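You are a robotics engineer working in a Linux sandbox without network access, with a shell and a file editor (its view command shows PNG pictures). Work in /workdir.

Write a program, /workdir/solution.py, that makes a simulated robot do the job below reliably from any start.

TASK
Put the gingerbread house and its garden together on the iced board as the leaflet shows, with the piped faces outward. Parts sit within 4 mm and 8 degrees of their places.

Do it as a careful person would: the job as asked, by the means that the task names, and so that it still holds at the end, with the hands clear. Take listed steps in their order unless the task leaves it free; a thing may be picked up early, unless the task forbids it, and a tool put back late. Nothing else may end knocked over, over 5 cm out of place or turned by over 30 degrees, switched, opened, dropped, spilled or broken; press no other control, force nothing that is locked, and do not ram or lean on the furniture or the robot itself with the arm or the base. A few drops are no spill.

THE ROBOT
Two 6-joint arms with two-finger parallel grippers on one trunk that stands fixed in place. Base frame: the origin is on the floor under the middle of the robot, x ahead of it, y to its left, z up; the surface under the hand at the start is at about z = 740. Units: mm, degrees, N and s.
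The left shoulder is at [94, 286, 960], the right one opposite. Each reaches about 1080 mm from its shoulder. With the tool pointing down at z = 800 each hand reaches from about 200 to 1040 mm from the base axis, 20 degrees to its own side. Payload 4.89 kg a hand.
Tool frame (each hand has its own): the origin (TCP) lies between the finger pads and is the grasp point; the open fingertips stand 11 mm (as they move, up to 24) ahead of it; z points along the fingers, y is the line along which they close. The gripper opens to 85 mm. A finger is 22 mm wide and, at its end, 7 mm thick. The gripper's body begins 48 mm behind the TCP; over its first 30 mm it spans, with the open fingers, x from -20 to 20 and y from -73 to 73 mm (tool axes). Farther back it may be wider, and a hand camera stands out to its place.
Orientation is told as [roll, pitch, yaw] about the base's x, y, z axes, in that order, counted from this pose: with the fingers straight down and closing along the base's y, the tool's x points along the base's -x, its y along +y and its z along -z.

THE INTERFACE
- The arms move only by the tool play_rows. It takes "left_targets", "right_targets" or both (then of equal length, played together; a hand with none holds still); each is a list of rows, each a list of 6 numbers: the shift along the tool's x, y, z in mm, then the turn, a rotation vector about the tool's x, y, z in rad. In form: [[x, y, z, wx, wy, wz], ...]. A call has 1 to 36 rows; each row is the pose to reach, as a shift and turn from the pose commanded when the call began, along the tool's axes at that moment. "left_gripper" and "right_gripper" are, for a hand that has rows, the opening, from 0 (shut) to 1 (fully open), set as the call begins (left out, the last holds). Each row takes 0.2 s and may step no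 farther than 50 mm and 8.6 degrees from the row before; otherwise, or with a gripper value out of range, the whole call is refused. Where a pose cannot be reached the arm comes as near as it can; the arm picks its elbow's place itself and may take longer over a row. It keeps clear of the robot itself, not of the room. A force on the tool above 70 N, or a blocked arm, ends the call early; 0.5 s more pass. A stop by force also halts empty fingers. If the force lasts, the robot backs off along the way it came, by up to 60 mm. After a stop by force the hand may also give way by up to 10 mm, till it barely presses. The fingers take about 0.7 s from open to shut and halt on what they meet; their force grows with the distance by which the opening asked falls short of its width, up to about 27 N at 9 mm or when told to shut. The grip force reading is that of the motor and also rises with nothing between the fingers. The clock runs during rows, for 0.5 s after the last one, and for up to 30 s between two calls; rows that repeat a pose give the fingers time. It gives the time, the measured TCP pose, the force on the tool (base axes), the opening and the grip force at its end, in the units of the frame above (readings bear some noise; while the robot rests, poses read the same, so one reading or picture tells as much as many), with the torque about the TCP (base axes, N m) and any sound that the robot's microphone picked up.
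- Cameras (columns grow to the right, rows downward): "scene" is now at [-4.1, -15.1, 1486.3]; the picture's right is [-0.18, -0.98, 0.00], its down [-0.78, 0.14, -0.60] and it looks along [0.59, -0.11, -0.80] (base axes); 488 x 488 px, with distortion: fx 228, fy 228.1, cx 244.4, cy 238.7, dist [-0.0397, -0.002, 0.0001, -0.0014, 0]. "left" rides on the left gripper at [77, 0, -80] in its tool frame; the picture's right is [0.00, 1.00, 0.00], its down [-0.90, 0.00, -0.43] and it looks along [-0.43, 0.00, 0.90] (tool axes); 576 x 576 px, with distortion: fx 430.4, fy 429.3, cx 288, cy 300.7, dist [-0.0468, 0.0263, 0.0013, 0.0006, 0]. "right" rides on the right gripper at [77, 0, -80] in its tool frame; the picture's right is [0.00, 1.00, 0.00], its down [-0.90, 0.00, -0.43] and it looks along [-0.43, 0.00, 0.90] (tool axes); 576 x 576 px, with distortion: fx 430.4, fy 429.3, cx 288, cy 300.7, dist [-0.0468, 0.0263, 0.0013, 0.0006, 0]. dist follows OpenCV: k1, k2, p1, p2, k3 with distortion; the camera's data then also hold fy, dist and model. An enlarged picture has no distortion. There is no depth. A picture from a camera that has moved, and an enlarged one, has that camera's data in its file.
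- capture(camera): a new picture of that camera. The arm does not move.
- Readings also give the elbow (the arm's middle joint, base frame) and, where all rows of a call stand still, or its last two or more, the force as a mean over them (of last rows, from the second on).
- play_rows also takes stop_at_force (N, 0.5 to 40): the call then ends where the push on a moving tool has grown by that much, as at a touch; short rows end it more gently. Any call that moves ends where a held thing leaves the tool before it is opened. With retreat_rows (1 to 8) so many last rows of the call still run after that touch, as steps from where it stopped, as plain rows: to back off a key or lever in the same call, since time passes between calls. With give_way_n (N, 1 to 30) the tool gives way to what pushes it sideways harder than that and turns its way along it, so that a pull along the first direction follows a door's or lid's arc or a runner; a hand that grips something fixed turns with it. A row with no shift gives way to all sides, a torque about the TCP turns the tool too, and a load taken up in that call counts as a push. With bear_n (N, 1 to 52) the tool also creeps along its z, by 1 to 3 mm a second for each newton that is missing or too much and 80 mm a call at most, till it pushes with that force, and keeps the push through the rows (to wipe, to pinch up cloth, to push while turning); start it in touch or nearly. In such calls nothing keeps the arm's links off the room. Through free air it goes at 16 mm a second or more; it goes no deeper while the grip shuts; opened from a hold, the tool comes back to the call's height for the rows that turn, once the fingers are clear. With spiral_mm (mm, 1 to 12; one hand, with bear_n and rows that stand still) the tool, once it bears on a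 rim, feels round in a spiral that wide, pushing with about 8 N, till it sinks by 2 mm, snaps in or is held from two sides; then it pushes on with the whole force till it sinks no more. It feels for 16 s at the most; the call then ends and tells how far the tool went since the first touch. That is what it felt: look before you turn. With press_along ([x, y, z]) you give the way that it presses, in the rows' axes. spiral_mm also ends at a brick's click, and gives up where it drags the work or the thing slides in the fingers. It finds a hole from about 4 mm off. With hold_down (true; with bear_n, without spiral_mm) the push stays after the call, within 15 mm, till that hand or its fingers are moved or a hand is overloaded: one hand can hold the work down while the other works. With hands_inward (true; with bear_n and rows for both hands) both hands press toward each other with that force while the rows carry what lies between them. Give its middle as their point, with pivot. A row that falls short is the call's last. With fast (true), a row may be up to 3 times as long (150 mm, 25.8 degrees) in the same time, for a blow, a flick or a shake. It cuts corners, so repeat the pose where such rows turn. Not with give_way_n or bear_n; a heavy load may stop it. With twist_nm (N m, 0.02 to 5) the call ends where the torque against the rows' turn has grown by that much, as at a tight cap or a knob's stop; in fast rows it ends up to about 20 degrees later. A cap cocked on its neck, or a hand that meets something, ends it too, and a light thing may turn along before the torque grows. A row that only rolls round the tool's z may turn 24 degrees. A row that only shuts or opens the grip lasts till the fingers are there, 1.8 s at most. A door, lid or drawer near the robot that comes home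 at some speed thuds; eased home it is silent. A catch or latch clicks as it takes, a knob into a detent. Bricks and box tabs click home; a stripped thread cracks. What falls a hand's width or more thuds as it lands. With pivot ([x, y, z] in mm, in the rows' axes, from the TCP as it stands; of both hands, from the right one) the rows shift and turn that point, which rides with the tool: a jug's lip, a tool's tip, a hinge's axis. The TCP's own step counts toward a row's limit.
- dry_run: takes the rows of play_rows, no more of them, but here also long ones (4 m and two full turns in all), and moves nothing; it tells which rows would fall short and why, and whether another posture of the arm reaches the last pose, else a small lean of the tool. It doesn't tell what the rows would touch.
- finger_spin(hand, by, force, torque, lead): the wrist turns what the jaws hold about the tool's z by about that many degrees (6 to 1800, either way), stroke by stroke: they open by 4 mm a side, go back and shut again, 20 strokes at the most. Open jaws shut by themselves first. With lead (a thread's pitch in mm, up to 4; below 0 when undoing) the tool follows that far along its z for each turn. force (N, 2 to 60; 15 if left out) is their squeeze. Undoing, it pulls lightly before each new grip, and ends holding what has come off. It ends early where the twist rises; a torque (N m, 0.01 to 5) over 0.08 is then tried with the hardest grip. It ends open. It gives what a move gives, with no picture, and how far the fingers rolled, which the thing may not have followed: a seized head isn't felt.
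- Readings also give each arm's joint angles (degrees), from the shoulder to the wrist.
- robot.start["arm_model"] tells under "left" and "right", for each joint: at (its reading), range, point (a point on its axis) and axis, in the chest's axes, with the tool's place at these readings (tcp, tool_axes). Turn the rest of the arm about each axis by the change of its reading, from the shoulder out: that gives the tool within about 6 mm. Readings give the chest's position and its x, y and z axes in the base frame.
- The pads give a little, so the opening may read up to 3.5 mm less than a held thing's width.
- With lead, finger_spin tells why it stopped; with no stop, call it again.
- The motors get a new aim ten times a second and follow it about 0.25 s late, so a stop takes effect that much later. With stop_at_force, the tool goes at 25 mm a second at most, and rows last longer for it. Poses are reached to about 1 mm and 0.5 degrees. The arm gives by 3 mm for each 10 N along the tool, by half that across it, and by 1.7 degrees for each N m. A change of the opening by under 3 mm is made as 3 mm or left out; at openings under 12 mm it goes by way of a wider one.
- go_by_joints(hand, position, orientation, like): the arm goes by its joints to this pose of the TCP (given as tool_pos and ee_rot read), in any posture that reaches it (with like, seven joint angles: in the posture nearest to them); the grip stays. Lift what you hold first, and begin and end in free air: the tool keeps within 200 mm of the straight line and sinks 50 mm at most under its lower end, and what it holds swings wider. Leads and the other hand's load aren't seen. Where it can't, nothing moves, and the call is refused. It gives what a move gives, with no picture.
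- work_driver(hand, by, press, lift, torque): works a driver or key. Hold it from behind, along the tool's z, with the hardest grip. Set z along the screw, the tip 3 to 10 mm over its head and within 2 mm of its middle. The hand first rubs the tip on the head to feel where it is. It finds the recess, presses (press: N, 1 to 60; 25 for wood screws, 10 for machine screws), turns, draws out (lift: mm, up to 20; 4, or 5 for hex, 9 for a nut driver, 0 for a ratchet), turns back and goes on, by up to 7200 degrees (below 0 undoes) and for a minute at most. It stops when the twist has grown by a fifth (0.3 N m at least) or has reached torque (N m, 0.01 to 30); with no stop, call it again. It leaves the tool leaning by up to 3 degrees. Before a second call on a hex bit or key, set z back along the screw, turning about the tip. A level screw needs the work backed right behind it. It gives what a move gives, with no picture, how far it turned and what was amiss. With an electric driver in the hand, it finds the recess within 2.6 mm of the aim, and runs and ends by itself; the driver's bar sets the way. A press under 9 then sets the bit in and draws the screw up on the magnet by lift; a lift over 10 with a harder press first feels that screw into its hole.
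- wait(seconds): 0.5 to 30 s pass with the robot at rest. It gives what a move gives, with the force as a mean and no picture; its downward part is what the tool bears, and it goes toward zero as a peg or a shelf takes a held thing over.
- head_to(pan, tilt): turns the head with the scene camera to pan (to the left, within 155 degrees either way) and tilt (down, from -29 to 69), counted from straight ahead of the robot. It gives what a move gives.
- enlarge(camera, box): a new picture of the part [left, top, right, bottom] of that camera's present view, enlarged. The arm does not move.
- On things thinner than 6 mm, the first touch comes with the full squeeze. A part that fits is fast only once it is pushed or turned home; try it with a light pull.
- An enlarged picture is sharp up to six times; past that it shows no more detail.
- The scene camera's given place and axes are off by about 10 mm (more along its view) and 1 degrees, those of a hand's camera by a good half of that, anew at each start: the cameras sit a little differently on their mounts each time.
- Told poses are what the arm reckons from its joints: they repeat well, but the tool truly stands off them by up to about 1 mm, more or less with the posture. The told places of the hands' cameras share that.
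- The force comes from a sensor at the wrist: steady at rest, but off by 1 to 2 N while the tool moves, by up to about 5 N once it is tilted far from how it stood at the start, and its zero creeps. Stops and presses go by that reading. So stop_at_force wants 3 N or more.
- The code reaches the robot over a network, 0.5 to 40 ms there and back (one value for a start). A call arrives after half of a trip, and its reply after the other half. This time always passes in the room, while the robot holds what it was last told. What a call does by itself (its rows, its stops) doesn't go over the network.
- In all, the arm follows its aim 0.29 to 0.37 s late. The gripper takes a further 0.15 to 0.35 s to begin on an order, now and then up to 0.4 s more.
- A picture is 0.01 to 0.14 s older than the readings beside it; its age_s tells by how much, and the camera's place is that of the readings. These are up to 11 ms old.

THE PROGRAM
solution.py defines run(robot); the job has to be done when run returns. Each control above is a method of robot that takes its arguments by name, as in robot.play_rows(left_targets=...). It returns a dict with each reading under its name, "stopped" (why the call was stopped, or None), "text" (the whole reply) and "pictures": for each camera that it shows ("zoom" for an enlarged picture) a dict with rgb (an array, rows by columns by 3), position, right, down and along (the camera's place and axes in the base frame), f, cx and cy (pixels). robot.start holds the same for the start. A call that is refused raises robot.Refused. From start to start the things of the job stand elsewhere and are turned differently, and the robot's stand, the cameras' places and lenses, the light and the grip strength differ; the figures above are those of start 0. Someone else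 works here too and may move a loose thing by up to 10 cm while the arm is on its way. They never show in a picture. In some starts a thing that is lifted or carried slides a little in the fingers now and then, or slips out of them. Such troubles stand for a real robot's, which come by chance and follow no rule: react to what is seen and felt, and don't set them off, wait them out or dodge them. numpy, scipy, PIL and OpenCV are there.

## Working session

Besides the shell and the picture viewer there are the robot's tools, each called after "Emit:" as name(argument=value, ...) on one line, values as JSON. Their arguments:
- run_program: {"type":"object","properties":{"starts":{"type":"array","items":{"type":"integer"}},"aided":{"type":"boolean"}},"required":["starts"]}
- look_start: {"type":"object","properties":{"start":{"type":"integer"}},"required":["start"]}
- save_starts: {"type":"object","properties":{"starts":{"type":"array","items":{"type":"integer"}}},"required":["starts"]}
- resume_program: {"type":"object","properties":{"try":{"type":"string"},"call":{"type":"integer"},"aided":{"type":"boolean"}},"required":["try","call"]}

Start 0 reads:
t: 0.0
left_tool_pos: [460.3, 383.2, 1046.8]
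left_ee_rot: [0.2, -0.1, -0.1]
left_ft_force: [0.0, 0.0, 0.0]
left_torque: [0.0, 0.0, 0.0]
left_gripper_width: 85.2
left_grip_force: 0.0
left_joint angles: [-14.1, -14.2, 0.0, 116.5, 102.5, 90.2, -14.3]
left_elbow: [-40.2, 388.0, 1372.1]
right_tool_pos: [547.5, -120.9, 1002.4]
right_ee_rot: [0.0, 0.0, 0.0]
right_ft_force: [0.0, 0.0, 0.0]
right_torque: [0.0, 0.0, 0.0]
right_gripper_width: 85.2
right_grip_force: 0.0
right_joint angles: [18.0, 11.8, 0.0, 97.9, 109.7, 90.0, 18.0]
right_elbow: [140.0, -387.0, 1376.1]
chest position: [-0.1, 0.0, 959.9]
chest axes: [[1.0, -0.0002, 0.0], [0.0002, 1.0, 0.0], [0.0, 0.0, 1.0]]
head pan, tilt: [-10.4, 52.9]
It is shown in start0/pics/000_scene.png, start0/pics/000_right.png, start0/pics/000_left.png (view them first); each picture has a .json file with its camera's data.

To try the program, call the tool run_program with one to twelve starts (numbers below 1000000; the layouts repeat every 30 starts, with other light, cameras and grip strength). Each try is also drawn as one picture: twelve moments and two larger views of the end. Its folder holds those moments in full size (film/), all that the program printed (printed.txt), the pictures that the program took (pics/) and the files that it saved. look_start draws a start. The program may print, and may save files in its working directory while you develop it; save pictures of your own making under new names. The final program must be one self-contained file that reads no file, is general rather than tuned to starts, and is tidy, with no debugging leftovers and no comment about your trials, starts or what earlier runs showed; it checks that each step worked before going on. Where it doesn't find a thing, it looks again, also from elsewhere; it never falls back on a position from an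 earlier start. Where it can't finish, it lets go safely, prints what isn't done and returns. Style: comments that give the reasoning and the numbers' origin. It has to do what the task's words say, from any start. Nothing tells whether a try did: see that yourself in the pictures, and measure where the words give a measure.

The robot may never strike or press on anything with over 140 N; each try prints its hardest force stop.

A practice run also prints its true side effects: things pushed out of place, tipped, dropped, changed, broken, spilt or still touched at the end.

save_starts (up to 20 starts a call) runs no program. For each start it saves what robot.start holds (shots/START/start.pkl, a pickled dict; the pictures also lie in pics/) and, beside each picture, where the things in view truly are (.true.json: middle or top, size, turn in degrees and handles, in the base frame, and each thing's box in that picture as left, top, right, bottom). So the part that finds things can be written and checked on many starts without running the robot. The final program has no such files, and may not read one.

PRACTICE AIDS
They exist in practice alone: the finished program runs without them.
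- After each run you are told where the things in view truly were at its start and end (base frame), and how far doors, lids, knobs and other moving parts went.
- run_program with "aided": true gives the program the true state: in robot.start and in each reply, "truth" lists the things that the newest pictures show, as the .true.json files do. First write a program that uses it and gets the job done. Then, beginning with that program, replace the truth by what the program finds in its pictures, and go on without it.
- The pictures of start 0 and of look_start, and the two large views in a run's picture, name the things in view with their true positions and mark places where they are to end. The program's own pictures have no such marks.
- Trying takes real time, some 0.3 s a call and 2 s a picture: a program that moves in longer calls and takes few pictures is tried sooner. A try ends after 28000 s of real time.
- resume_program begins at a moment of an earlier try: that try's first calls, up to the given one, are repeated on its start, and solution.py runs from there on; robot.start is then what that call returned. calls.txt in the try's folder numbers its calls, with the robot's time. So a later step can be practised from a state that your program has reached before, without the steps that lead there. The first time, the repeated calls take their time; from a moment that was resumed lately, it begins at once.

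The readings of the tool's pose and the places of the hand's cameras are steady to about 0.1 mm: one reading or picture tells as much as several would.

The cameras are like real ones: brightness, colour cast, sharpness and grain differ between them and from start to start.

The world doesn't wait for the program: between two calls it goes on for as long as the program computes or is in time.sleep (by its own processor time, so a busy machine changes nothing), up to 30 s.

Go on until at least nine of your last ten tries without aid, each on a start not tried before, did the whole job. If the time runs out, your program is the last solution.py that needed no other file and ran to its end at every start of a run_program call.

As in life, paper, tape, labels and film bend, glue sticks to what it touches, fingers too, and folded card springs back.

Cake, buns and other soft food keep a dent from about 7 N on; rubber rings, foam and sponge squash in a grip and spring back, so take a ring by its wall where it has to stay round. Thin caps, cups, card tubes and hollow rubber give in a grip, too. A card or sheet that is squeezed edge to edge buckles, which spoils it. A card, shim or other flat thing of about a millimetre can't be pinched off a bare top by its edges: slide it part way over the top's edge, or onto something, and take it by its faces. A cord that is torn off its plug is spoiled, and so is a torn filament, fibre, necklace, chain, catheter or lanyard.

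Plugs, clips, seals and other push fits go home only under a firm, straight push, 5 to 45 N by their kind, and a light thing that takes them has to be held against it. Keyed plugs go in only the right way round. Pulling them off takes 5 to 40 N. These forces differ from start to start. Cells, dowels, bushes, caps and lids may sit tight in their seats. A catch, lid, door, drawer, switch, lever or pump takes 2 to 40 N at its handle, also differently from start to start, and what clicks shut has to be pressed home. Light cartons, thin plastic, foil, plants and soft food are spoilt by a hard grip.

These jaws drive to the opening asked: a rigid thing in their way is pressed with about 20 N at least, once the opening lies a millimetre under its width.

```bash
cd /workdir; ls -laR . | head -50; cat start0/pics/*.json; nproc; free -g; python3 -V
```

```text
.:
total 16
drwxr-xr-x  4 agent agent 4096 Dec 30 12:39 .
drwxr-xr-x 22 root  root  4096 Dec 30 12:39 ..
drwxr-xr-x  2 agent agent 4096 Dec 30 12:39 pics
drwxr-xr-x  3 agent agent 4096 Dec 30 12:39 start0

./pics:
total 8
drwxr-xr-x 2 agent agent 4096 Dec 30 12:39 .
drwxr-xr-x 4 agent agent 4096 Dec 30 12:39 ..

./start0:
total 12
drwxr-xr-x 3 agent agent 4096 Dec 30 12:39 .
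drwxr-xr-x 4 agent agent 4096 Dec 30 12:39 ..
drwxr-xr-x 2 agent agent 4096 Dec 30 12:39 pics

./start0/pics:
total 1380
drwxr-xr-x 2 agent agent   4096 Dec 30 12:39 .
drwxr-xr-x 3 agent agent   4096 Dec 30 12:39 ..
-rw-r--r-- 1 agent agent    269 Jan  1  1970 000_left.json
-rw-r--r-- 1 agent agent 500518 Jan  1  1970 000_left.png
-rw-r--r-- 1 agent agent    272 Jan  1  1970 000_right.json
-rw-r--r-- 1 agent agent 499461 Jan  1  1970 000_right.png
-rw-r--r-- 1 agent agent    275 Jan  1  1970 000_scene.json
-rw-r--r-- 1 agent agent 385071 Jan  1  1970 000_scene.png
{"position": [382.9, 383.5, 1125.7], "right": [0.002, 1.0, 0.0047], "down": [0.901, -0.0038, 0.4338], "along": [0.4339, 0.0034, -0.9009], "f": 430.4, "cx": 288.0, "cy": 300.7, "fy": 429.3, "dist": [-0.0468, 0.0263, 0.0013, 0.0006, 0], "model": "radial", "age_s": 0.123}{"position": [471.0, -121.1, 1081.7], "right": [0.0006, 1.0, 0.0019], "down": [0.9018, -0.0014, 0.4323], "along": [0.4323, 0.0014, -0.9018], "f": 430.4, "cx": 288.0, "cy": 300.7, "fy": 429.3, "dist": [-0.0468, 0.0263, 0.0013, 0.0006, 0], "model": "radial", "age_s": 0.114}{"position": [-4.1, -15.1, 1486.3], "right": [-0.1809, -0.9835, 0.0], "down": [-0.7847, 0.1443, -0.6029], "along": [0.5929, -0.1091, -0.7978], "f": 228.0, "cx": 244.4, "cy": 238.7, "fy": 228.1, "dist": [-0.0397, -0.002, 0.0001, -0.0014, 0], "model": "radial", "age_s": 0.104}2
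               total        used        free      shared  buff/cache   available
Mem:               3           0           3           0           0           3
Swap:              0           0           0
Python 3.13.15
```

View /workdir/start0/pics/000_scene.png

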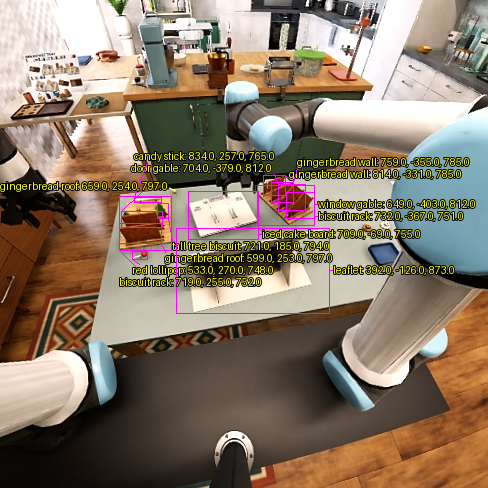

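View /workdir/start0/pics/000_right.png

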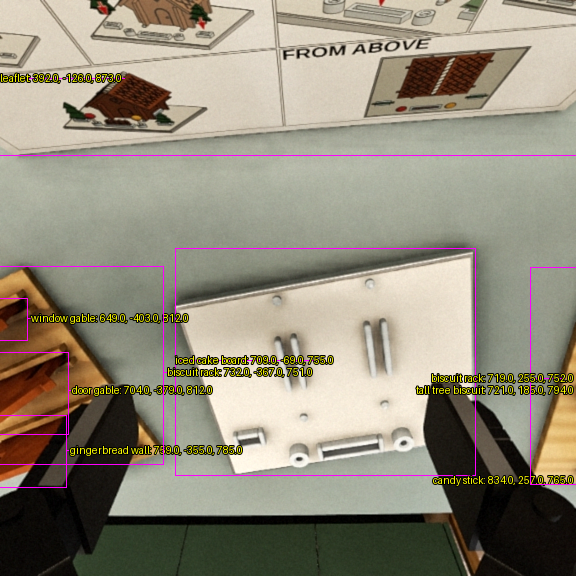

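View /workdir/start0/pics/000_left.png

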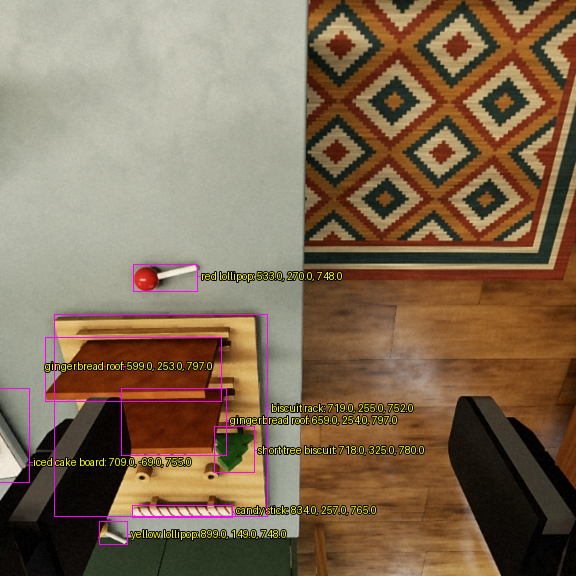

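Emit:
save_starts(starts=[0,1,2,3,4,5,6,7,8,9,10,11,12,13,14,15,16,17,18,19])

```text
shots/0: start.pkl, pics/000_scene.true.json, pics/000_right.true.json, pics/000_left.true.json
shots/1: start.pkl, pics/000_scene.true.json, pics/000_right.true.json, pics/000_left.true.json
shots/2: start.pkl, pics/000_scene.true.json, pics/000_right.true.json, pics/000_left.true.json
shots/3: start.pkl, pics/000_scene.true.json, pics/000_right.true.json, pics/000_left.true.json
shots/4: start.pkl, pics/000_scene.true.json, pics/000_right.true.json, pics/000_left.true.json
shots/5: start.pkl, pics/000_scene.true.json, pics/000_right.true.json, pics/000_left.true.json
shots/6: start.pkl, pics/000_scene.true.json, pics/000_right.true.json, pics/000_left.true.json
shots/7: start.pkl, pics/000_scene.true.json, pics/000_right.true.json, pics/000_left.true.json
shots/8: start.pkl, pics/000_scene.true.json, pics/000_right.true.json, pics/000_left.true.json
shots/9: start.pkl, pics/000_scene.true.json, pics/000_right.true.json, pics/000_left.true.json
shots/10: start.pkl, pics/000_scene.true.json, pics/000_right.true.json, pics/000_left.true.json
shots/11: start.pkl, pics/000_scene.true.json, pics/000_right.true.json, pics/000_left.true.json
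shots/12: start.pkl, pics/000_scene.true.json, pics/000_right.true.json, pics/000_left.true.json
shots/13: start.pkl, pics/000_scene.true.json, pics/000_right.true.json, pics/000_left.true.json
shots/14: start.pkl, pics/000_scene.true.json, pics/000_right.true.json, pics/000_left.true.json
shots/15: start.pkl, pics/000_scene.true.json, pics/000_right.true.json, pics/000_left.true.json
shots/16: start.pkl, pics/000_scene.true.json, pics/000_right.true.json, pics/000_left.true.json
shots/17: start.pkl, pics/000_scene.true.json, pics/000_right.true.json, pics/000_left.true.json
shots/18: start.pkl, pics/000_scene.true.json, pics/000_right.true.json, pics/000_left.true.json
shots/19: start.pkl, pics/000_scene.true.json, pics/000_right.true.json, pics/000_left.true.json
```

Emit:
look_start(start=1)

```text
t: 0.0
left_tool_pos: [524.0, 198.7, 1051.8]
left_ee_rot: [0.0, 0.0, -0.1]
left_ft_force: [0.0, 0.0, 0.0]
left_torque: [0.0, 0.0, 0.0]
left_gripper_width: 85.2
left_grip_force: 0.0
left_joint angles: [10.4, 2.0, 0.0, 101.4, 103.4, 90.0, 10.3]
left_elbow: [73.9, 409.9, 1385.0]
right_tool_pos: [634.2, -341.0, 1040.3]
right_ee_rot: [0.0, 0.0, -0.1]
right_ft_force: [0.0, 0.0, 0.0]
right_torque: [0.0, 0.0, 0.0]
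right_gripper_width: 85.2
right_grip_force: 0.1
right_joint angles: [-5.5, 11.4, 0.0, 92.6, 103.9, 90.0, -5.4]
right_elbow: [143.9, -420.9, 1377.0]
chest position: [0.0, -0.0, 960.1]
chest axes: [[1.0, -0.0002, 0.0], [0.0002, 1.0, 0.0], [0.0, 0.0, 1.0]]
head pan, tilt: [-15.1, 45.6]
pictures: runs/002_start1/pics/000_scene.png, runs/002_start1/pics/000_right.png, runs/002_start1/pics/000_left.png
```

Emit:
save_starts(starts=[20,21,22,23,24,25,26,27,28,29])

```text
shots/20: start.pkl, pics/000_scene.true.json, pics/000_right.true.json, pics/000_left.true.json
shots/21: start.pkl, pics/000_scene.true.json, pics/000_right.true.json, pics/000_left.true.json
shots/22: start.pkl, pics/000_scene.true.json, pics/000_right.true.json, pics/000_left.true.json
shots/23: start.pkl, pics/000_scene.true.json, pics/000_right.true.json, pics/000_left.true.json
shots/24: start.pkl, pics/000_scene.true.json, pics/000_right.true.json, pics/000_left.true.json
shots/25: start.pkl, pics/000_scene.true.json, pics/000_right.true.json, pics/000_left.true.json
shots/26: start.pkl, pics/000_scene.true.json, pics/000_right.true.json, pics/000_left.true.json
shots/27: start.pkl, pics/000_scene.true.json, pics/000_right.true.json, pics/000_left.true.json
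shots/28: start.pkl, pics/000_scene.true.json, pics/000_right.true.json, pics/000_left.true.json
shots/29: start.pkl, pics/000_scene.true.json, pics/000_right.true.json, pics/000_left.true.json
```

```bash
cd /workdir; cat shots/0/pics/000_scene.true.json; echo; cat shots/0/pics/000_left.true.json; echo; python3 -c "
import pickle
d=pickle.load(open('shots/0/start.pkl','rb'))
for k,v in d.items():
    if k=='pictures':
        for c,p in v.items(): print(c,{a:(b if a!='rgb' else b.shape) for a,b in p.items()})
    else: print(k,v)
"; pip list 2>/dev/null
```

```text
{"time_s": 0.0, "things": [{"name": "iced cake board", "centre": [709.0, -69.0, 755.0], "size": [260.0, 210.0, 30.0], "yaw": 101.0, "tilt": 0, "foot_top_z": [740.0, 770.0], "box": [188, 191, 258, 239]}, {"name": "gingerbread wall", "centre": [814.0, -331.0, 785.0], "size": [120.0, 7.0, 70.0], "yaw": 114.0, "tilt": 0, "foot_top_z": [750.0, 820.0], "box": [263, 175, 285, 195]}, {"name": "door gable", "centre": [704.0, -379.0, 812.0], "size": [158.0, 7.0, 125.0], "yaw": 114.0, "tilt": 0, "foot_top_z": [750.0, 875.0], "box": [278, 184, 305, 210]}, {"name": "gingerbread roof", "centre": [659.0, 254.0, 797.0], "size": [130.0, 7.0, 94.0], "yaw": 91.0, "tilt": 0, "foot_top_z": [750.0, 844.0], "box": [121, 211, 162, 227]}, {"name": "gingerbread wall", "centre": [759.0, -355.0, 785.0], "size": [120.0, 7.0, 70.0], "yaw": 114.0, "tilt": 0, "foot_top_z": [750.0, 820.0], "box": [271, 182, 293, 202]}, {"name": "window gable", "centre": [649.0, -403.0, 812.0], "size": [158.0, 7.0, 125.0], "yaw": 114.0, "tilt": 0, "foot_top_z": [750.0, 875.0], "box": [286, 192, 314, 218]}, {"name": "gingerbread roof", "centre": [599.0, 253.0, 797.0], "size": [130.0, 7.0, 94.0], "yaw": 91.0, "tilt": 0, "foot_top_z": [750.0, 844.0], "box": [119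, 223, 161, 243]}, {"name": "tall tree biscuit", "centre": [721.0, 185.0, 794.0], "size": [46.0, 7.0, 88.0], "yaw": 91.0, "tilt": 0, "foot_top_z": [750.0, 838.0], "box": [157, 203, 168, 218]}, {"name": "short tree biscuit", "centre": [718.0, 325.0, 780.0], "size": [46.0, 7.0, 60.0], "yaw": 91.0, "tilt": 0, "foot_top_z": [750.0, 810.0]}, {"name": "red lollipop", "centre": [533.0, 270.0, 748.0], "size": [23.0, 23.0, 60.0], "yaw": 9.0, "tilt": 80, "foot_top_z": [730.0, 766.0], "box": [132, 251, 147, 259]}, {"name": "yellow lollipop", "centre": [899.0, 149.0, 748.0], "size": [23.0, 23.0, 60.0], "yaw": -58.0, "tilt": 79, "foot_top_z": [729.0, 766.0]}, {"name": "candy stick", "centre": [834.0, 257.0, 765.0], "size": [120.0, 10.0, 10.0], "yaw": 91.0, "tilt": 0, "foot_top_z": [760.0, 770.0], "box": [134, 197, 161, 202]}, {"name": "leaflet", "centre": [392.0, -126.0, 873.0], "size": [420.0, 193.0, 265.0], "yaw": 94.0, "tilt": 0, "foot_top_z": [740.0, 1005.0], "box": [176, 228, 329, 313]}, {"name": "biscuit rack", "centre": [732.0, -367.0, 751.0], "size": [150.0, 230.0, 22.0], "yaw": 114.0, "tilt": 0, "foot_top_z": [740.0, 762.0], "box": [257, 185, 314, 225]}, {"name": "biscuit rack", "centre": [719.0, 255.0, 752.0], "size": [200.0, 280.0, 25.0], "yaw": 91.0, "tilt": 0, "foot_top_z": [740.0, 765.0], "box": [119, 196, 171, 250]}]}
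{"time_s": 0.0, "things": [{"name": "iced cake board", "centre": [709.0, -69.0, 755.0], "size": [260.0, 210.0, 30.0], "yaw": 101.0, "tilt": 0, "foot_top_z": [740.0, 770.0], "box": [-15, 388, 29, 482]}, {"name": "gingerbread wall", "centre": [814.0, -331.0, 785.0], "size": [120.0, 7.0, 70.0], "yaw": 114.0, "tilt": 0, "foot_top_z": [750.0, 820.0]}, {"name": "door gable", "centre": [704.0, -379.0, 812.0], "size": [158.0, 7.0, 125.0], "yaw": 114.0, "tilt": 0, "foot_top_z": [750.0, 875.0]}, {"name": "gingerbread roof", "centre": [659.0, 254.0, 797.0], "size": [130.0, 7.0, 94.0], "yaw": 91.0, "tilt": 0, "foot_top_z": [750.0, 844.0], "box": [121, 388, 226, 455]}, {"name": "gingerbread wall", "centre": [759.0, -355.0, 785.0], "size": [120.0, 7.0, 70.0], "yaw": 114.0, "tilt": 0, "foot_top_z": [750.0, 820.0]}, {"name": "window gable", "centre": [649.0, -403.0, 812.0], "size": [158.0, 7.0, 125.0], "yaw": 114.0, "tilt": 0, "foot_top_z": [750.0, 875.0]}, {"name": "gingerbread roof", "centre": [599.0, 253.0, 797.0], "size": [130.0, 7.0, 94.0], "yaw": 91.0, "tilt": 0, "foot_top_z": [750.0, 844.0], "box": [45, 337, 221, 401]}, {"name": "tall tree biscuit", "centre": [721.0, 185.0, 794.0], "size": [46.0, 7.0, 88.0], "yaw": 91.0, "tilt": 0, "foot_top_z": [750.0, 838.0]}, {"name": "short tree biscuit", "centre": [718.0, 325.0, 780.0], "size": [46.0, 7.0, 60.0], "yaw": 91.0, "tilt": 0, "foot_top_z": [750.0, 810.0], "box": [214, 426, 254, 472]}, {"name": "red lollipop", "centre": [533.0, 270.0, 748.0], "size": [23.0, 23.0, 60.0], "yaw": 9.0, "tilt": 80, "foot_top_z": [730.0, 766.0], "box": [133, 264, 197, 291]}, {"name": "yellow lollipop", "centre": [899.0, 149.0, 748.0], "size": [23.0, 23.0, 60.0], "yaw": -58.0, "tilt": 79, "foot_top_z": [729.0, 766.0], "box": [99, 521, 127, 544]}, {"name":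 "candy stick", "centre": [834.0, 257.0, 765.0], "size": [120.0, 10.0, 10.0], "yaw": 91.0, "tilt": 0, "foot_top_z": [760.0, 770.0], "box": [132, 505, 232, 517]}, {"name": "leaflet", "centre": [392.0, -126.0, 873.0], "size": [420.0, 193.0, 265.0], "yaw": 94.0, "tilt": 0, "foot_top_z": [740.0, 1005.0]}, {"name": "biscuit rack", "centre": [732.0, -367.0, 751.0], "size": [150.0, 230.0, 22.0], "yaw": 114.0, "tilt": 0, "foot_top_z": [740.0, 762.0]}, {"name": "biscuit rack", "centre": [719.0, 255.0, 752.0], "size": [200.0, 280.0, 25.0], "yaw": 91.0, "tilt": 0, "foot_top_z": [740.0, 765.0], "box": [54, 314, 267, 516]}]}
stopped None
text t: 0.0
left_tool_pos: [460.3, 383.2, 1046.8]
left_ee_rot: [0.2, -0.1, -0.1]
left_ft_force: [0.0, 0.0, 0.0]
left_torque: [0.0, 0.0, 0.0]
left_gripper_width: 85.2
left_grip_force: 0.0
left_joint angles: [-14.1, -14.2, 0.0, 116.5, 102.5, 90.2, -14.3]
left_elbow: [-40.2, 388.0, 1372.1]
right_tool_pos: [547.5, -120.9, 1002.4]
right_ee_rot: [0.0, 0.0, 0.0]
right_ft_force: [0.0, 0.0, 0.0]
right_torque: [0.0, 0.0, 0.0]
right_gripper_width: 85.2
right_grip_force: 0.0
right_joint angles: [18.0, 11.8, 0.0, 97.9, 109.7, 90.0, 18.0]
right_elbow: [140.0, -387.0, 1376.1]
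chest position: [-0.1, 0.0, 959.9]
chest axes: [[1.0, -0.0002, 0.0], [0.0002, 1.0, 0.0], [0.0, 0.0, 1.0]]
head pan, tilt: [-10.4, 52.9]
t 0.0
left_tool_pos [460.3, 383.2, 1046.8]
left_ee_rot [0.2, -0.1, -0.1]
left_ft_force [0.0, 0.0, 0.0]
left_torque [0.0, 0.0, 0.0]
left_gripper_width 85.2
left_grip_force 0.0
left_joint angles [-14.1, -14.2, 0.0, 116.5, 102.5, 90.2, -14.3]
left_elbow [-40.2, 388.0, 1372.1]
right_tool_pos [547.5, -120.9, 1002.4]
right_ee_rot [0.0, 0.0, 0.0]
right_ft_force [0.0, 0.0, 0.0]
right_torque [0.0, 0.0, 0.0]
right_gripper_width 85.2
right_grip_force 0.0
right_joint angles [18.0, 11.8, 0.0, 97.9, 109.7, 90.0, 18.0]
right_elbow [140.0, -387.0, 1376.1]
chest position [-0.1, 0.0, 959.9]
chest axes [[1.0, -0.0002, 0.0], [0.0002, 1.0, 0.0], [0.0, 0.0, 1.0]]
head pan, tilt [-10.4, 52.9]
scene {'position': array([  -4.1,  -15.1, 1486.3]), 'right': array([-0.1809, -0.9835,  0.    ]), 'down': array([-0.7847,  0.1443, -0.6029]), 'along': array([ 0.5929, -0.1091, -0.7978]), 'f': 228.0, 'cx': 244.4, 'cy': 238.7, 'fy': 228.1, 'dist': array([-0.0397, -0.002 ,  0.0001, -0.0014,  0.    ]), 'model': 'radial', 'age_s': 0.104, 'rgb': (488, 488, 3)}
right {'position': array([ 471. , -121.1, 1081.7]), 'right': array([6.0e-04, 1.0e+00, 1.9e-03]), 'down': array([ 0.9018, -0.0014,  0.4323]), 'along': array([ 0.4323,  0.0014, -0.9018]), 'f': 430.4, 'cx': 288.0, 'cy': 300.7, 'fy': 429.3, 'dist': array([-0.0468,  0.0263,  0.0013,  0.0006,  0.    ]), 'model': 'radial', 'age_s': 0.114, 'rgb': (576, 576, 3)}
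left {'position': array([ 382.9,  383.5, 1125.7]), 'right': array([0.002 , 1.    , 0.0047]), 'down': array([ 0.901 , -0.0038,  0.4338]), 'along': array([ 0.4339,  0.0034, -0.9009]), 'f': 430.4, 'cx': 288.0, 'cy': 300.7, 'fy': 429.3, 'dist': array([-0.0468,  0.0263,  0.0013,  0.0006,  0.    ]), 'model': 'radial', 'age_s': 0.123, 'rgb': (576, 576, 3)}
arm_model {'left': {'at': [-14.15, -14.24, 0.0, 116.55, 102.47, 90.17, -14.27], 'range': [[-170.0, 170.0], [-95.0, 112.0], [0.0, 0.0], [2.0, 164.0], [-66.0, 273.0], [-170.0, 170.0], [-175.0, 175.0]], 'point': [[60.0, 420.0, 0.0], [93.7, 286.2, 0.0], [93.7, 286.2, 0.0], [-39.7, 387.7, 411.9], [331.7, 481.3, 328.4], [362.8, 358.1, 328.4], [459.9, 382.9, 228.6]], 'axis': [[0.0, 0.0, -1.0], [-0.2444, 0.9697, 0.0], [0.0, 0.0, 0.0], [-0.2444, 0.9697, 0.0], [0.2444, -0.9697, 0.0], [0.9697, 0.2444, 0.0028], [-0.0019, -0.0036, 1.0]], 'slides': [False, False, False, False, False, False, False], 'tcp': [460.2, 383.4, 86.6], 'tool_axes': [[-1.0, 0.0022, -0.0019], [0.0022, 1.0, 0.0036], [0.0019, 0.0036, -1.0]]}, 'right': {'at': [17.98, 11.77, 0.0, 97.85, 109.66, 89.97, 18.0], 'range': [[-170.0, 170.0], [-95.0, 112.0], [0.0, 0.0], [2.0, 164.0], [-66.0, 273.0], [-170.0, 170.0], [-175.0, 175.0]], 'point': [[60.0, -420.0, 0.0], [17.4, -288.7, 0.0], [17.4, -288.7, 0.0], [140.3, -386.6, 416.1], [491.5, -272.6, 284.4], [452.3, -151.8, 284.4], [547.5, -120.9, 184.5]], 'axis': [[0.0, 0.0, 1.0], [-0.3086, 0.9512, 0.0], [0.0, 0.0, 0.0], [-0.3086, 0.9512, 0.0], [0.3086, -0.9512, 0.0], [-0.9512, -0.3086, -0.0007], [0.0005, 0.0008, -1.0]], 'slides': [False, False, False, False, False, False, False], 'tcp': [547.6, -120.8, 42.5], 'tool_axes': [[-1.0, 0.0005, -0.0005], [0.0005, 1.0, 0.0008], [0.0005, 0.0008, -1.0]]}}
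```

View /workdir/runs/002_start1/pics/000_scene.png

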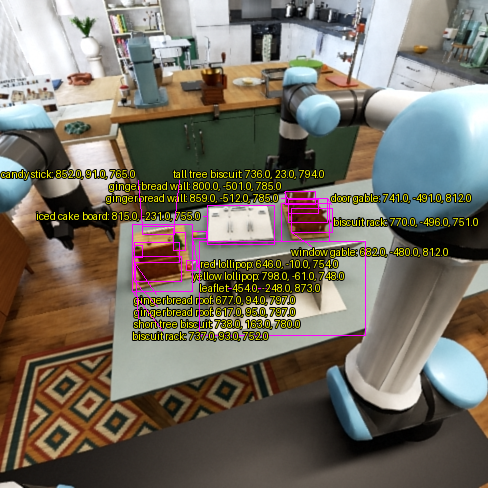

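```bash
cd /workdir; cat > tab.py <<'E'
import json,pickle,collections
for s in range(30):
    d=pickle.load(open(f'shots/{s}/start.pkl','rb'))
    T=json.load(open(f'shots/{s}/pics/000_scene.true.json'))['things']
    print('==',s,d['left_tool_pos'],d['right_tool_pos'],d['head pan, tilt'],len(T))
    if s<3:
      for t in sorted(T,key=lambda t:t['name']):
        print('   ',t['name'],t['centre'],t['size'],t['yaw'],t['tilt'],t['foot_top_z'],{k:v for k,v in t.items() if k not in('name','centre','size','yaw','tilt','foot_top_z','box')})
    else:
      print('   ',' | '.join(f"{t['name'][:8]} {t['centre'][0]:.0f},{t['centre'][1]:.0f},{t['centre'][2]:.0f} y{t['yaw']:.0f}"+(f" t{t['tilt']}" if t['tilt'] else '') for t in sorted(T,key=lambda t:t['name']) if t['name'] in('iced cake board','leaflet','biscuit rack','red lollipop','yellow lollipop')))
S=collections.Counter()
for s in range(30):
    for t in json.load(open(f'shots/{s}/pics/000_scene.true.json'))['things']: S[t['name'],tuple(t['size'])]+=1
for k,v in sorted(S.items()): print(k,v)
E
python3 tab.py
```

```text
== 0 [460.3, 383.2, 1046.8] [547.5, -120.9, 1002.4] [-10.4, 52.9] 15
    biscuit rack [732.0, -367.0, 751.0] [150.0, 230.0, 22.0] 114.0 0 [740.0, 762.0] {}
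    biscuit rack [719.0, 255.0, 752.0] [200.0, 280.0, 25.0] 91.0 0 [740.0, 765.0] {}
    candy stick [834.0, 257.0, 765.0] [120.0, 10.0, 10.0] 91.0 0 [760.0, 770.0] {}
    door gable [704.0, -379.0, 812.0] [158.0, 7.0, 125.0] 114.0 0 [750.0, 875.0] {}
    gingerbread roof [659.0, 254.0, 797.0] [130.0, 7.0, 94.0] 91.0 0 [750.0, 844.0] {}
    gingerbread roof [599.0, 253.0, 797.0] [130.0, 7.0, 94.0] 91.0 0 [750.0, 844.0] {}
    gingerbread wall [814.0, -331.0, 785.0] [120.0, 7.0, 70.0] 114.0 0 [750.0, 820.0] {}
    gingerbread wall [759.0, -355.0, 785.0] [120.0, 7.0, 70.0] 114.0 0 [750.0, 820.0] {}
    iced cake board [709.0, -69.0, 755.0] [260.0, 210.0, 30.0] 101.0 0 [740.0, 770.0] {}
    leaflet [392.0, -126.0, 873.0] [420.0, 193.0, 265.0] 94.0 0 [740.0, 1005.0] {}
    red lollipop [533.0, 270.0, 748.0] [23.0, 23.0, 60.0] 9.0 80 [730.0, 766.0] {}
    short tree biscuit [718.0, 325.0, 780.0] [46.0, 7.0, 60.0] 91.0 0 [750.0, 810.0] {}
    tall tree biscuit [721.0, 185.0, 794.0] [46.0, 7.0, 88.0] 91.0 0 [750.0, 838.0] {}
    window gable [649.0, -403.0, 812.0] [158.0, 7.0, 125.0] 114.0 0 [750.0, 875.0] {}
    yellow lollipop [899.0, 149.0, 748.0] [23.0, 23.0, 60.0] -58.0 79 [729.0, 766.0] {}
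== 1 [524.0, 198.7, 1051.8] [634.2, -341.0, 1040.3] [-15.1, 45.6] 16
    biscuit rack [770.0, -496.0, 751.0] [150.0, 230.0, 22.0] 80.0 0 [740.0, 762.0] {}
    biscuit rack [737.0, 93.0, 752.0] [200.0, 280.0, 25.0] 89.0 0 [740.0, 765.0] {}
    candy stick [852.0, 91.0, 765.0] [120.0, 10.0, 10.0] 89.0 0 [760.0, 770.0] {}
    door gable [741.0, -491.0, 812.0] [158.0, 7.0, 125.0] 80.0 0 [750.0, 875.0] {}
    gingerbread fence [737.0, 93.0, 768.0] [56.0, 7.0, 36.0] 89.0 0 [750.0, 786.0] {}
    gingerbread roof [677.0, 94.0, 797.0] [130.0, 7.0, 94.0] 89.0 0 [750.0, 844.0] {}
    gingerbread roof [617.0, 95.0, 797.0] [130.0, 7.0, 94.0] 89.0 0 [750.0, 844.0] {}
    gingerbread wall [859.0, -512.0, 785.0] [120.0, 7.0, 70.0] 80.0 0 [750.0, 820.0] {}
    gingerbread wall [800.0, -501.0, 785.0] [120.0, 7.0, 70.0] 80.0 0 [750.0, 820.0] {}
    iced cake board [815.0, -231.0, 755.0] [260.0, 210.0, 30.0] 78.0 0 [740.0, 770.0] {}
    leaflet [454.0, -248.0, 873.0] [420.0, 193.0, 265.0] 85.0 0 [740.0, 1005.0] {}
    red lollipop [646.0, -10.0, 754.0] [23.0, 23.0, 60.0] -129.0 67 [730.0, 777.0] {}
    short tree biscuit [738.0, 163.0, 780.0] [46.0, 7.0, 60.0] 89.0 0 [750.0, 810.0] {}
    tall tree biscuit [736.0, 23.0, 794.0] [46.0, 7.0, 88.0] 89.0 0 [750.0, 838.0] {}
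    window gable [682.0, -480.0, 812.0] [158.0, 7.0, 125.0] 80.0 0 [750.0, 875.0] {}
    yellow lollipop [798.0, -61.0, 748.0] [23.0, 23.0, 60.0] 178.0 80 [730.0, 766.0] {}
== 2 [645.8, 379.3, 1041.6] [669.3, -260.2, 1077.5] [-2.0, 39.6] 16
    biscuit rack [780.0, -346.0, 751.0] [150.0, 230.0, 22.0] 61.0 0 [740.0, 762.0] {}
    biscuit rack [801.0, 157.0, 752.0] [200.0, 280.0, 25.0] 79.0 0 [740.0, 765.0] {}
    candy stick [914.0, 136.0, 765.0] [120.0, 10.0, 10.0] 79.0 0 [760.0, 770.0] {}
    door gable [754.0, -332.0, 812.0] [158.0, 7.0, 125.0] 61.0 0 [750.0, 875.0] {}
    gingerbread fence [801.0, 157.0, 768.0] [56.0, 7.0, 36.0] 79.0 0 [750.0, 786.0] {}
    gingerbread roof [742.0, 169.0, 797.0] [130.0, 7.0, 94.0] 79.0 0 [750.0, 844.0] {}
    gingerbread roof [683.0, 180.0, 797.0] [130.0, 7.0, 94.0] 79.0 0 [750.0, 844.0] {}
    gingerbread wall [859.0, -391.0, 785.0] [120.0, 7.0, 70.0] 61.0 0 [750.0, 820.0] {}
    gingerbread wall [806.0, -361.0, 785.0] [120.0, 7.0, 70.0] 61.0 0 [750.0, 820.0] {}
    iced cake board [858.0, -97.0, 755.0] [260.0, 210.0, 30.0] -2.0 0 [740.0, 770.0] {}
    leaflet [514.0, -134.0, 873.0] [420.0, 193.0, 265.0] 91.0 0 [740.0, 1005.0] {}
    red lollipop [985.0, 156.0, 748.0] [23.0, 23.0, 60.0] 68.0 80 [730.0, 766.0] {}
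    short tree biscuit [815.0, 226.0, 780.0] [46.0, 7.0, 60.0] 79.0 0 [750.0, 810.0] {}
    tall tree biscuit [788.0, 89.0, 794.0] [46.0, 7.0, 88.0] 79.0 0 [750.0, 838.0] {}
    window gable [702.0, -302.0, 812.0] [158.0, 7.0, 125.0] 61.0 0 [750.0, 875.0] {}
    yellow lollipop [831.0, 70.0, 758.0] [23.0, 23.0, 60.0] -70.0 80 [740.0, 776.0] {}
== 3 [536.4, 354.8, 1082.3] [541.1, -147.2, 1072.5] [-3.7, 39.9] 15
    biscuit  748,197,752 y89 | iced cak 743,-91,755 y93 | leaflet 425,-20,873 y95 | red loll 751,355,748 y-123 t80 | yellow l 591,212,748 y-27 t80
== 4 [541.2, 147.5, 1050.6] [554.4, -319.2, 1017.1] [-15.9, 48.9] 16
    biscuit  729,-501,751 y98 | biscuit  790,31,752 y99 | iced cak 822,-251,755 y-82 | leaflet 460,-375,873 y84 | red loll 856,64,758 y-11 t80 | yellow l 618,-128,748 y65 t80
== 5 [588.5, 196.3, 1079.2] [445.7, -339.9, 1079.1] [-17.3, 51.8] 15
    biscuit  730,-13,752 y101 | iced cak 685,-300,755 y-90 | leaflet 412,-233,873 y96 | red loll 696,163,748 y-89 t80 | yellow l 773,115,752 y-157 t92
== 6 [645.0, 340.0, 1057.3] [537.1, -160.1, 1042.4] [-8.0, 43.5] 15
    biscuit  816,147,752 y91 | iced cak 773,-176,755 y85 | leaflet 498,-65,873 y79 | red loll 1012,-18,747 y-148 t77 | yellow l 986,172,748 y150 t80
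== 7 [627.1, 462.5, 1005.4] [608.0, -163.3, 1042.1] [-5.7, 46.0] 16
    biscuit  785,254,752 y78 | biscuit  800,-348,751 y103 | iced cak 760,-107,755 y-176 | leaflet 446,-88,873 y93 | red loll 818,148,753 y-10 t96 | yellow l 931,83,748 y-162 t80
== 8 [664.7, 267.6, 982.2] [612.9, -341.1, 1043.3] [-9.4, 48.8] 16
    biscuit  778,70,752 y88 | biscuit  767,-518,751 y111 | iced cak 765,-197,755 y85 | leaflet 499,-261,873 y87 | red loll 908,-147,748 y175 t80 | yellow l 936,-64,748 y-76 t80
== 9 [683.0, 350.5, 1053.8] [536.1, -162.7, 1059.7] [-9.0, 43.3] 15
    biscuit  833,122,752 y82 | iced cak 834,-166,755 y-162 | leaflet 498,-186,873 y79 | red loll 781,238,754 y-46 t67 | yellow l 739,91,758 y-11 t80
== 10 [406.4, 589.4, 1002.6] [518.7, -212.0, 1065.7] [-3.9, 53.2] 14
    biscuit  533,-113,752 y-135 | iced cak 755,112,755 y-129 | red loll 631,-238,752 y75 t92 | yellow l 509,126,748 y144 t80
== 11 [676.3, 317.8, 1015.3] [573.0, -177.2, 1021.7] [-2.0, 52.8] 16
    biscuit  804,149,752 y86 | biscuit  836,-414,751 y66 | iced cak 786,-125,755 y86 | leaflet 495,-249,873 y94 | red loll 980,30,748 y146 t80 | yellow l 677,47,752 y-10 t93
== 12 [583.1, 409.8, 1068.2] [658.7, -219.7, 994.8] [-4.9, 41.6] 16
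    biscuit  733,-372,751 y102 | biscuit  739,238,752 y88 | iced cak 775,-83,755 y92 | leaflet 474,-189,873 y84 | red loll 635,135,754 y112 t67 | yellow l 803,344,752 y-120 t93
== 13 [628.4, 245.6, 996.1] [508.9, -234.9, 1028.6] [-16.7, 39.5] 14
    biscuit  848,49,752 y96 | iced cak 798,-238,755 y-4 | leaflet 502,-264,873 y90 | red loll 993,-161,748 y-151 t80 | yellow l 818,192,748 y-93 t80
== 14 [652.0, 422.7, 1054.3] [540.9, -148.2, 992.9] [-3.8, 44.8] 15
    biscuit  749,155,752 y93 | iced cak 750,-109,755 y91 | leaflet 466,-23,873 y89 | red loll 893,-18,748 y68 t80 | yellow l 807,327,748 y-21 t79
== 15 [625.4, 210.8, 996.5] [521.3, -205.4, 1012.5] [-8.4, 37.9] 15
    biscuit  752,88,752 y95 | iced cak 757,-214,755 y86 | leaflet 441,-278,873 y87 | red loll 793,154,758 y108 t80 | yellow l 615,-51,748 y1 t80
== 16 [527.2, 190.5, 1000.0] [620.1, -246.5, 1069.7] [-12.8, 34.7] 16
    biscuit  784,89,752 y98 | biscuit  767,-453,751 y112 | iced cak 764,-181,755 y92 | leaflet 478,-150,873 y97 | red loll 946,-97,748 y-161 t80 | yellow l 759,-9,754 y1 t97
== 17 [678.9, 386.4, 1058.6] [542.8, -140.5, 1056.8] [-7.4, 44.6] 15
    biscuit  772,172,752 y98 | iced cak 809,-134,755 y88 | leaflet 443,-74,873 y81 | red loll 912,195,753 y100 t94 | yellow l 937,87,748 y178 t80
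== 18 [550.1, 232.6, 1017.2] [591.6, -249.9, 1045.2] [-15.3, 40.6] 16
    biscuit  718,108,752 y88 | biscuit  746,-495,751 y53 | iced cak 688,-168,755 y80 | leaflet 406,-241,873 y99 | red loll 862,-66,748 y-140 t80 | yellow l 887,170,750 y115 t85
== 19 [694.8, 382.6, 1016.7] [623.1, -182.4, 1084.9] [-5.0, 33.9] 15
    biscuit  847,148,752 y85 | iced cak 805,-95,755 y5 | leaflet 530,-190,873 y96 | red loll 994,-141,748 y-151 t80 | yellow l 853,315,748 y76 t80
== 20 [601.0, 338.1, 1045.3] [539.4, -250.8, 981.4] [-10.8, 52.5] 15
    biscuit  826,-466,751 y84 | biscuit  856,114,752 y90 | iced cak 785,-152,755 y90 | leaflet 513,-91,873 y97 | red loll 964,-146,748 y156 t80 | yellow l 775,274,748 y20 t79
== 21 [666.2, 332.5, 1075.3] [536.8, -160.4, 1067.4] [-3.1, 39.5] 15
    biscuit  820,215,752 y90 | iced cak 815,-54,755 y89 | leaflet 516,19,873 y96 | red loll 840,345,748 y136 t80 | yellow l 1012,297,746 y-107 t74
== 22 [666.5, 338.4, 1037.4] [691.3, -389.0, 1013.0] [-13.9, 41.0] 15
    biscuit  815,-502,751 y90 | biscuit  823,92,752 y101 | iced cak 811,-244,755 y-90 | leaflet 519,-202,873 y89 | yellow l 665,60,748 y24 t80
== 23 [524.3, 197.3, 1081.4] [694.8, -322.5, 1001.7] [-15.4, 46.2] 14
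    biscuit  841,-515,751 y99 | iced cak 785,-214,755 y78 | leaflet 537,-233,873 y92 | red loll 629,60,748 y-92 t80 | yellow l 865,11,758 y-108 t80
== 24 [612.9, 362.9, 1089.3] [619.1, -287.5, 1087.5] [-3.4, 48.4] 15
    biscuit  766,-392,751 y92 | iced cak 794,-142,755 y91 | leaflet 521,-208,873 y90 | red loll 772,39,748 y-75 t80 | yellow l 655,-19,748 y-5 t80
== 25 [717.4, 345.6, 1023.8] [610.9, -177.6, 1002.1] [-5.8, 53.9] 15
    biscuit  847,138,752 y82 | iced cak 792,-185,755 y-95 | leaflet 504,-99,873 y106 | red loll 926,246,748 y106 t80 | yellow l 660,180,748 y-146 t80
== 26 [636.5, 261.2, 1022.6] [549.7, -227.9, 1026.9] [-5.2, 38.3] 15
    biscuit  789,122,752 y95 | biscuit  776,-470,751 y53 | iced cak 751,-173,755 y77 | leaflet 479,-275,873 y93 | yellow l 677,20,757 y85 t77
== 27 [687.3, 366.1, 1025.2] [552.6, -89.6, 990.4] [-4.9, 44.5] 16
    biscuit  797,214,752 y92 | biscuit  809,-325,751 y100 | iced cak 845,-64,755 y26 | leaflet 522,-29,873 y94 | red loll 719,117,754 y-14 t98 | yellow l 864,355,748 y-180 t80
== 28 [557.6, 229.2, 1034.8] [594.8, -257.1, 1029.8] [-17.5, 47.8] 15
    biscuit  786,52,752 y88 | iced cak 827,-270,755 y86 | leaflet 507,-278,873 y91 | red loll 991,-227,748 y40 t80 | yellow l 846,176,748 y-93 t80
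== 29 [529.6, 379.4, 1060.5] [599.3, -140.4, 993.2] [-3.4, 44.2] 15
    biscuit  848,-355,751 y74 | biscuit  809,258,752 y83 | iced cak 790,-90,755 y87 | leaflet 505,-149,873 y99 | red loll 732,164,753 y-25 t94 | yellow l 628,210,748 y-1 t80
('biscuit rack', (150.0, 230.0, 22.0)) 17
('biscuit rack', (200.0, 280.0, 25.0)) 28
('candy stick', (120.0, 10.0, 10.0)) 30
('door gable', (158.0, 7.0, 125.0)) 30
('gingerbread fence', (56.0, 7.0, 36.0)) 25
('gingerbread roof', (130.0, 7.0, 94.0)) 60
('gingerbread wall', (120.0, 7.0, 70.0)) 60
('iced cake board', (260.0, 210.0, 30.0)) 30
('leaflet', (420.0, 193.0, 265.0)) 29
('red lollipop', (23.0, 23.0, 60.0)) 28
('short tree biscuit', (46.0, 7.0, 60.0)) 30
('tall tree biscuit', (46.0, 7.0, 88.0)) 30
('window gable', (158.0, 7.0, 125.0)) 30
('yellow lollipop', (23.0, 23.0, 60.0)) 30
```

```bash
cd /workdir; python3 -c "
import pickle,numpy as np
from PIL import Image
for k in range(2):
    W=Image.new('RGB',(5*380,3*380))
    for i in range(15):
        d=pickle.load(open(f'shots/{i+15*k}/start.pkl','rb'))
        im=Image.fromarray(d['pictures']['scene']['rgb']).crop((84,100,404,420)).resize((380,380),Image.LANCZOS)
        W.paste(im,(i%5*380,i//5*380))
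    W.save(f'pics/m{k}.png')
import cv2,scipy;print(cv2.__version__,scipy.__version__,np.__version__)
"
```

```text
4.12.0 1.16.1 2.3.5
```

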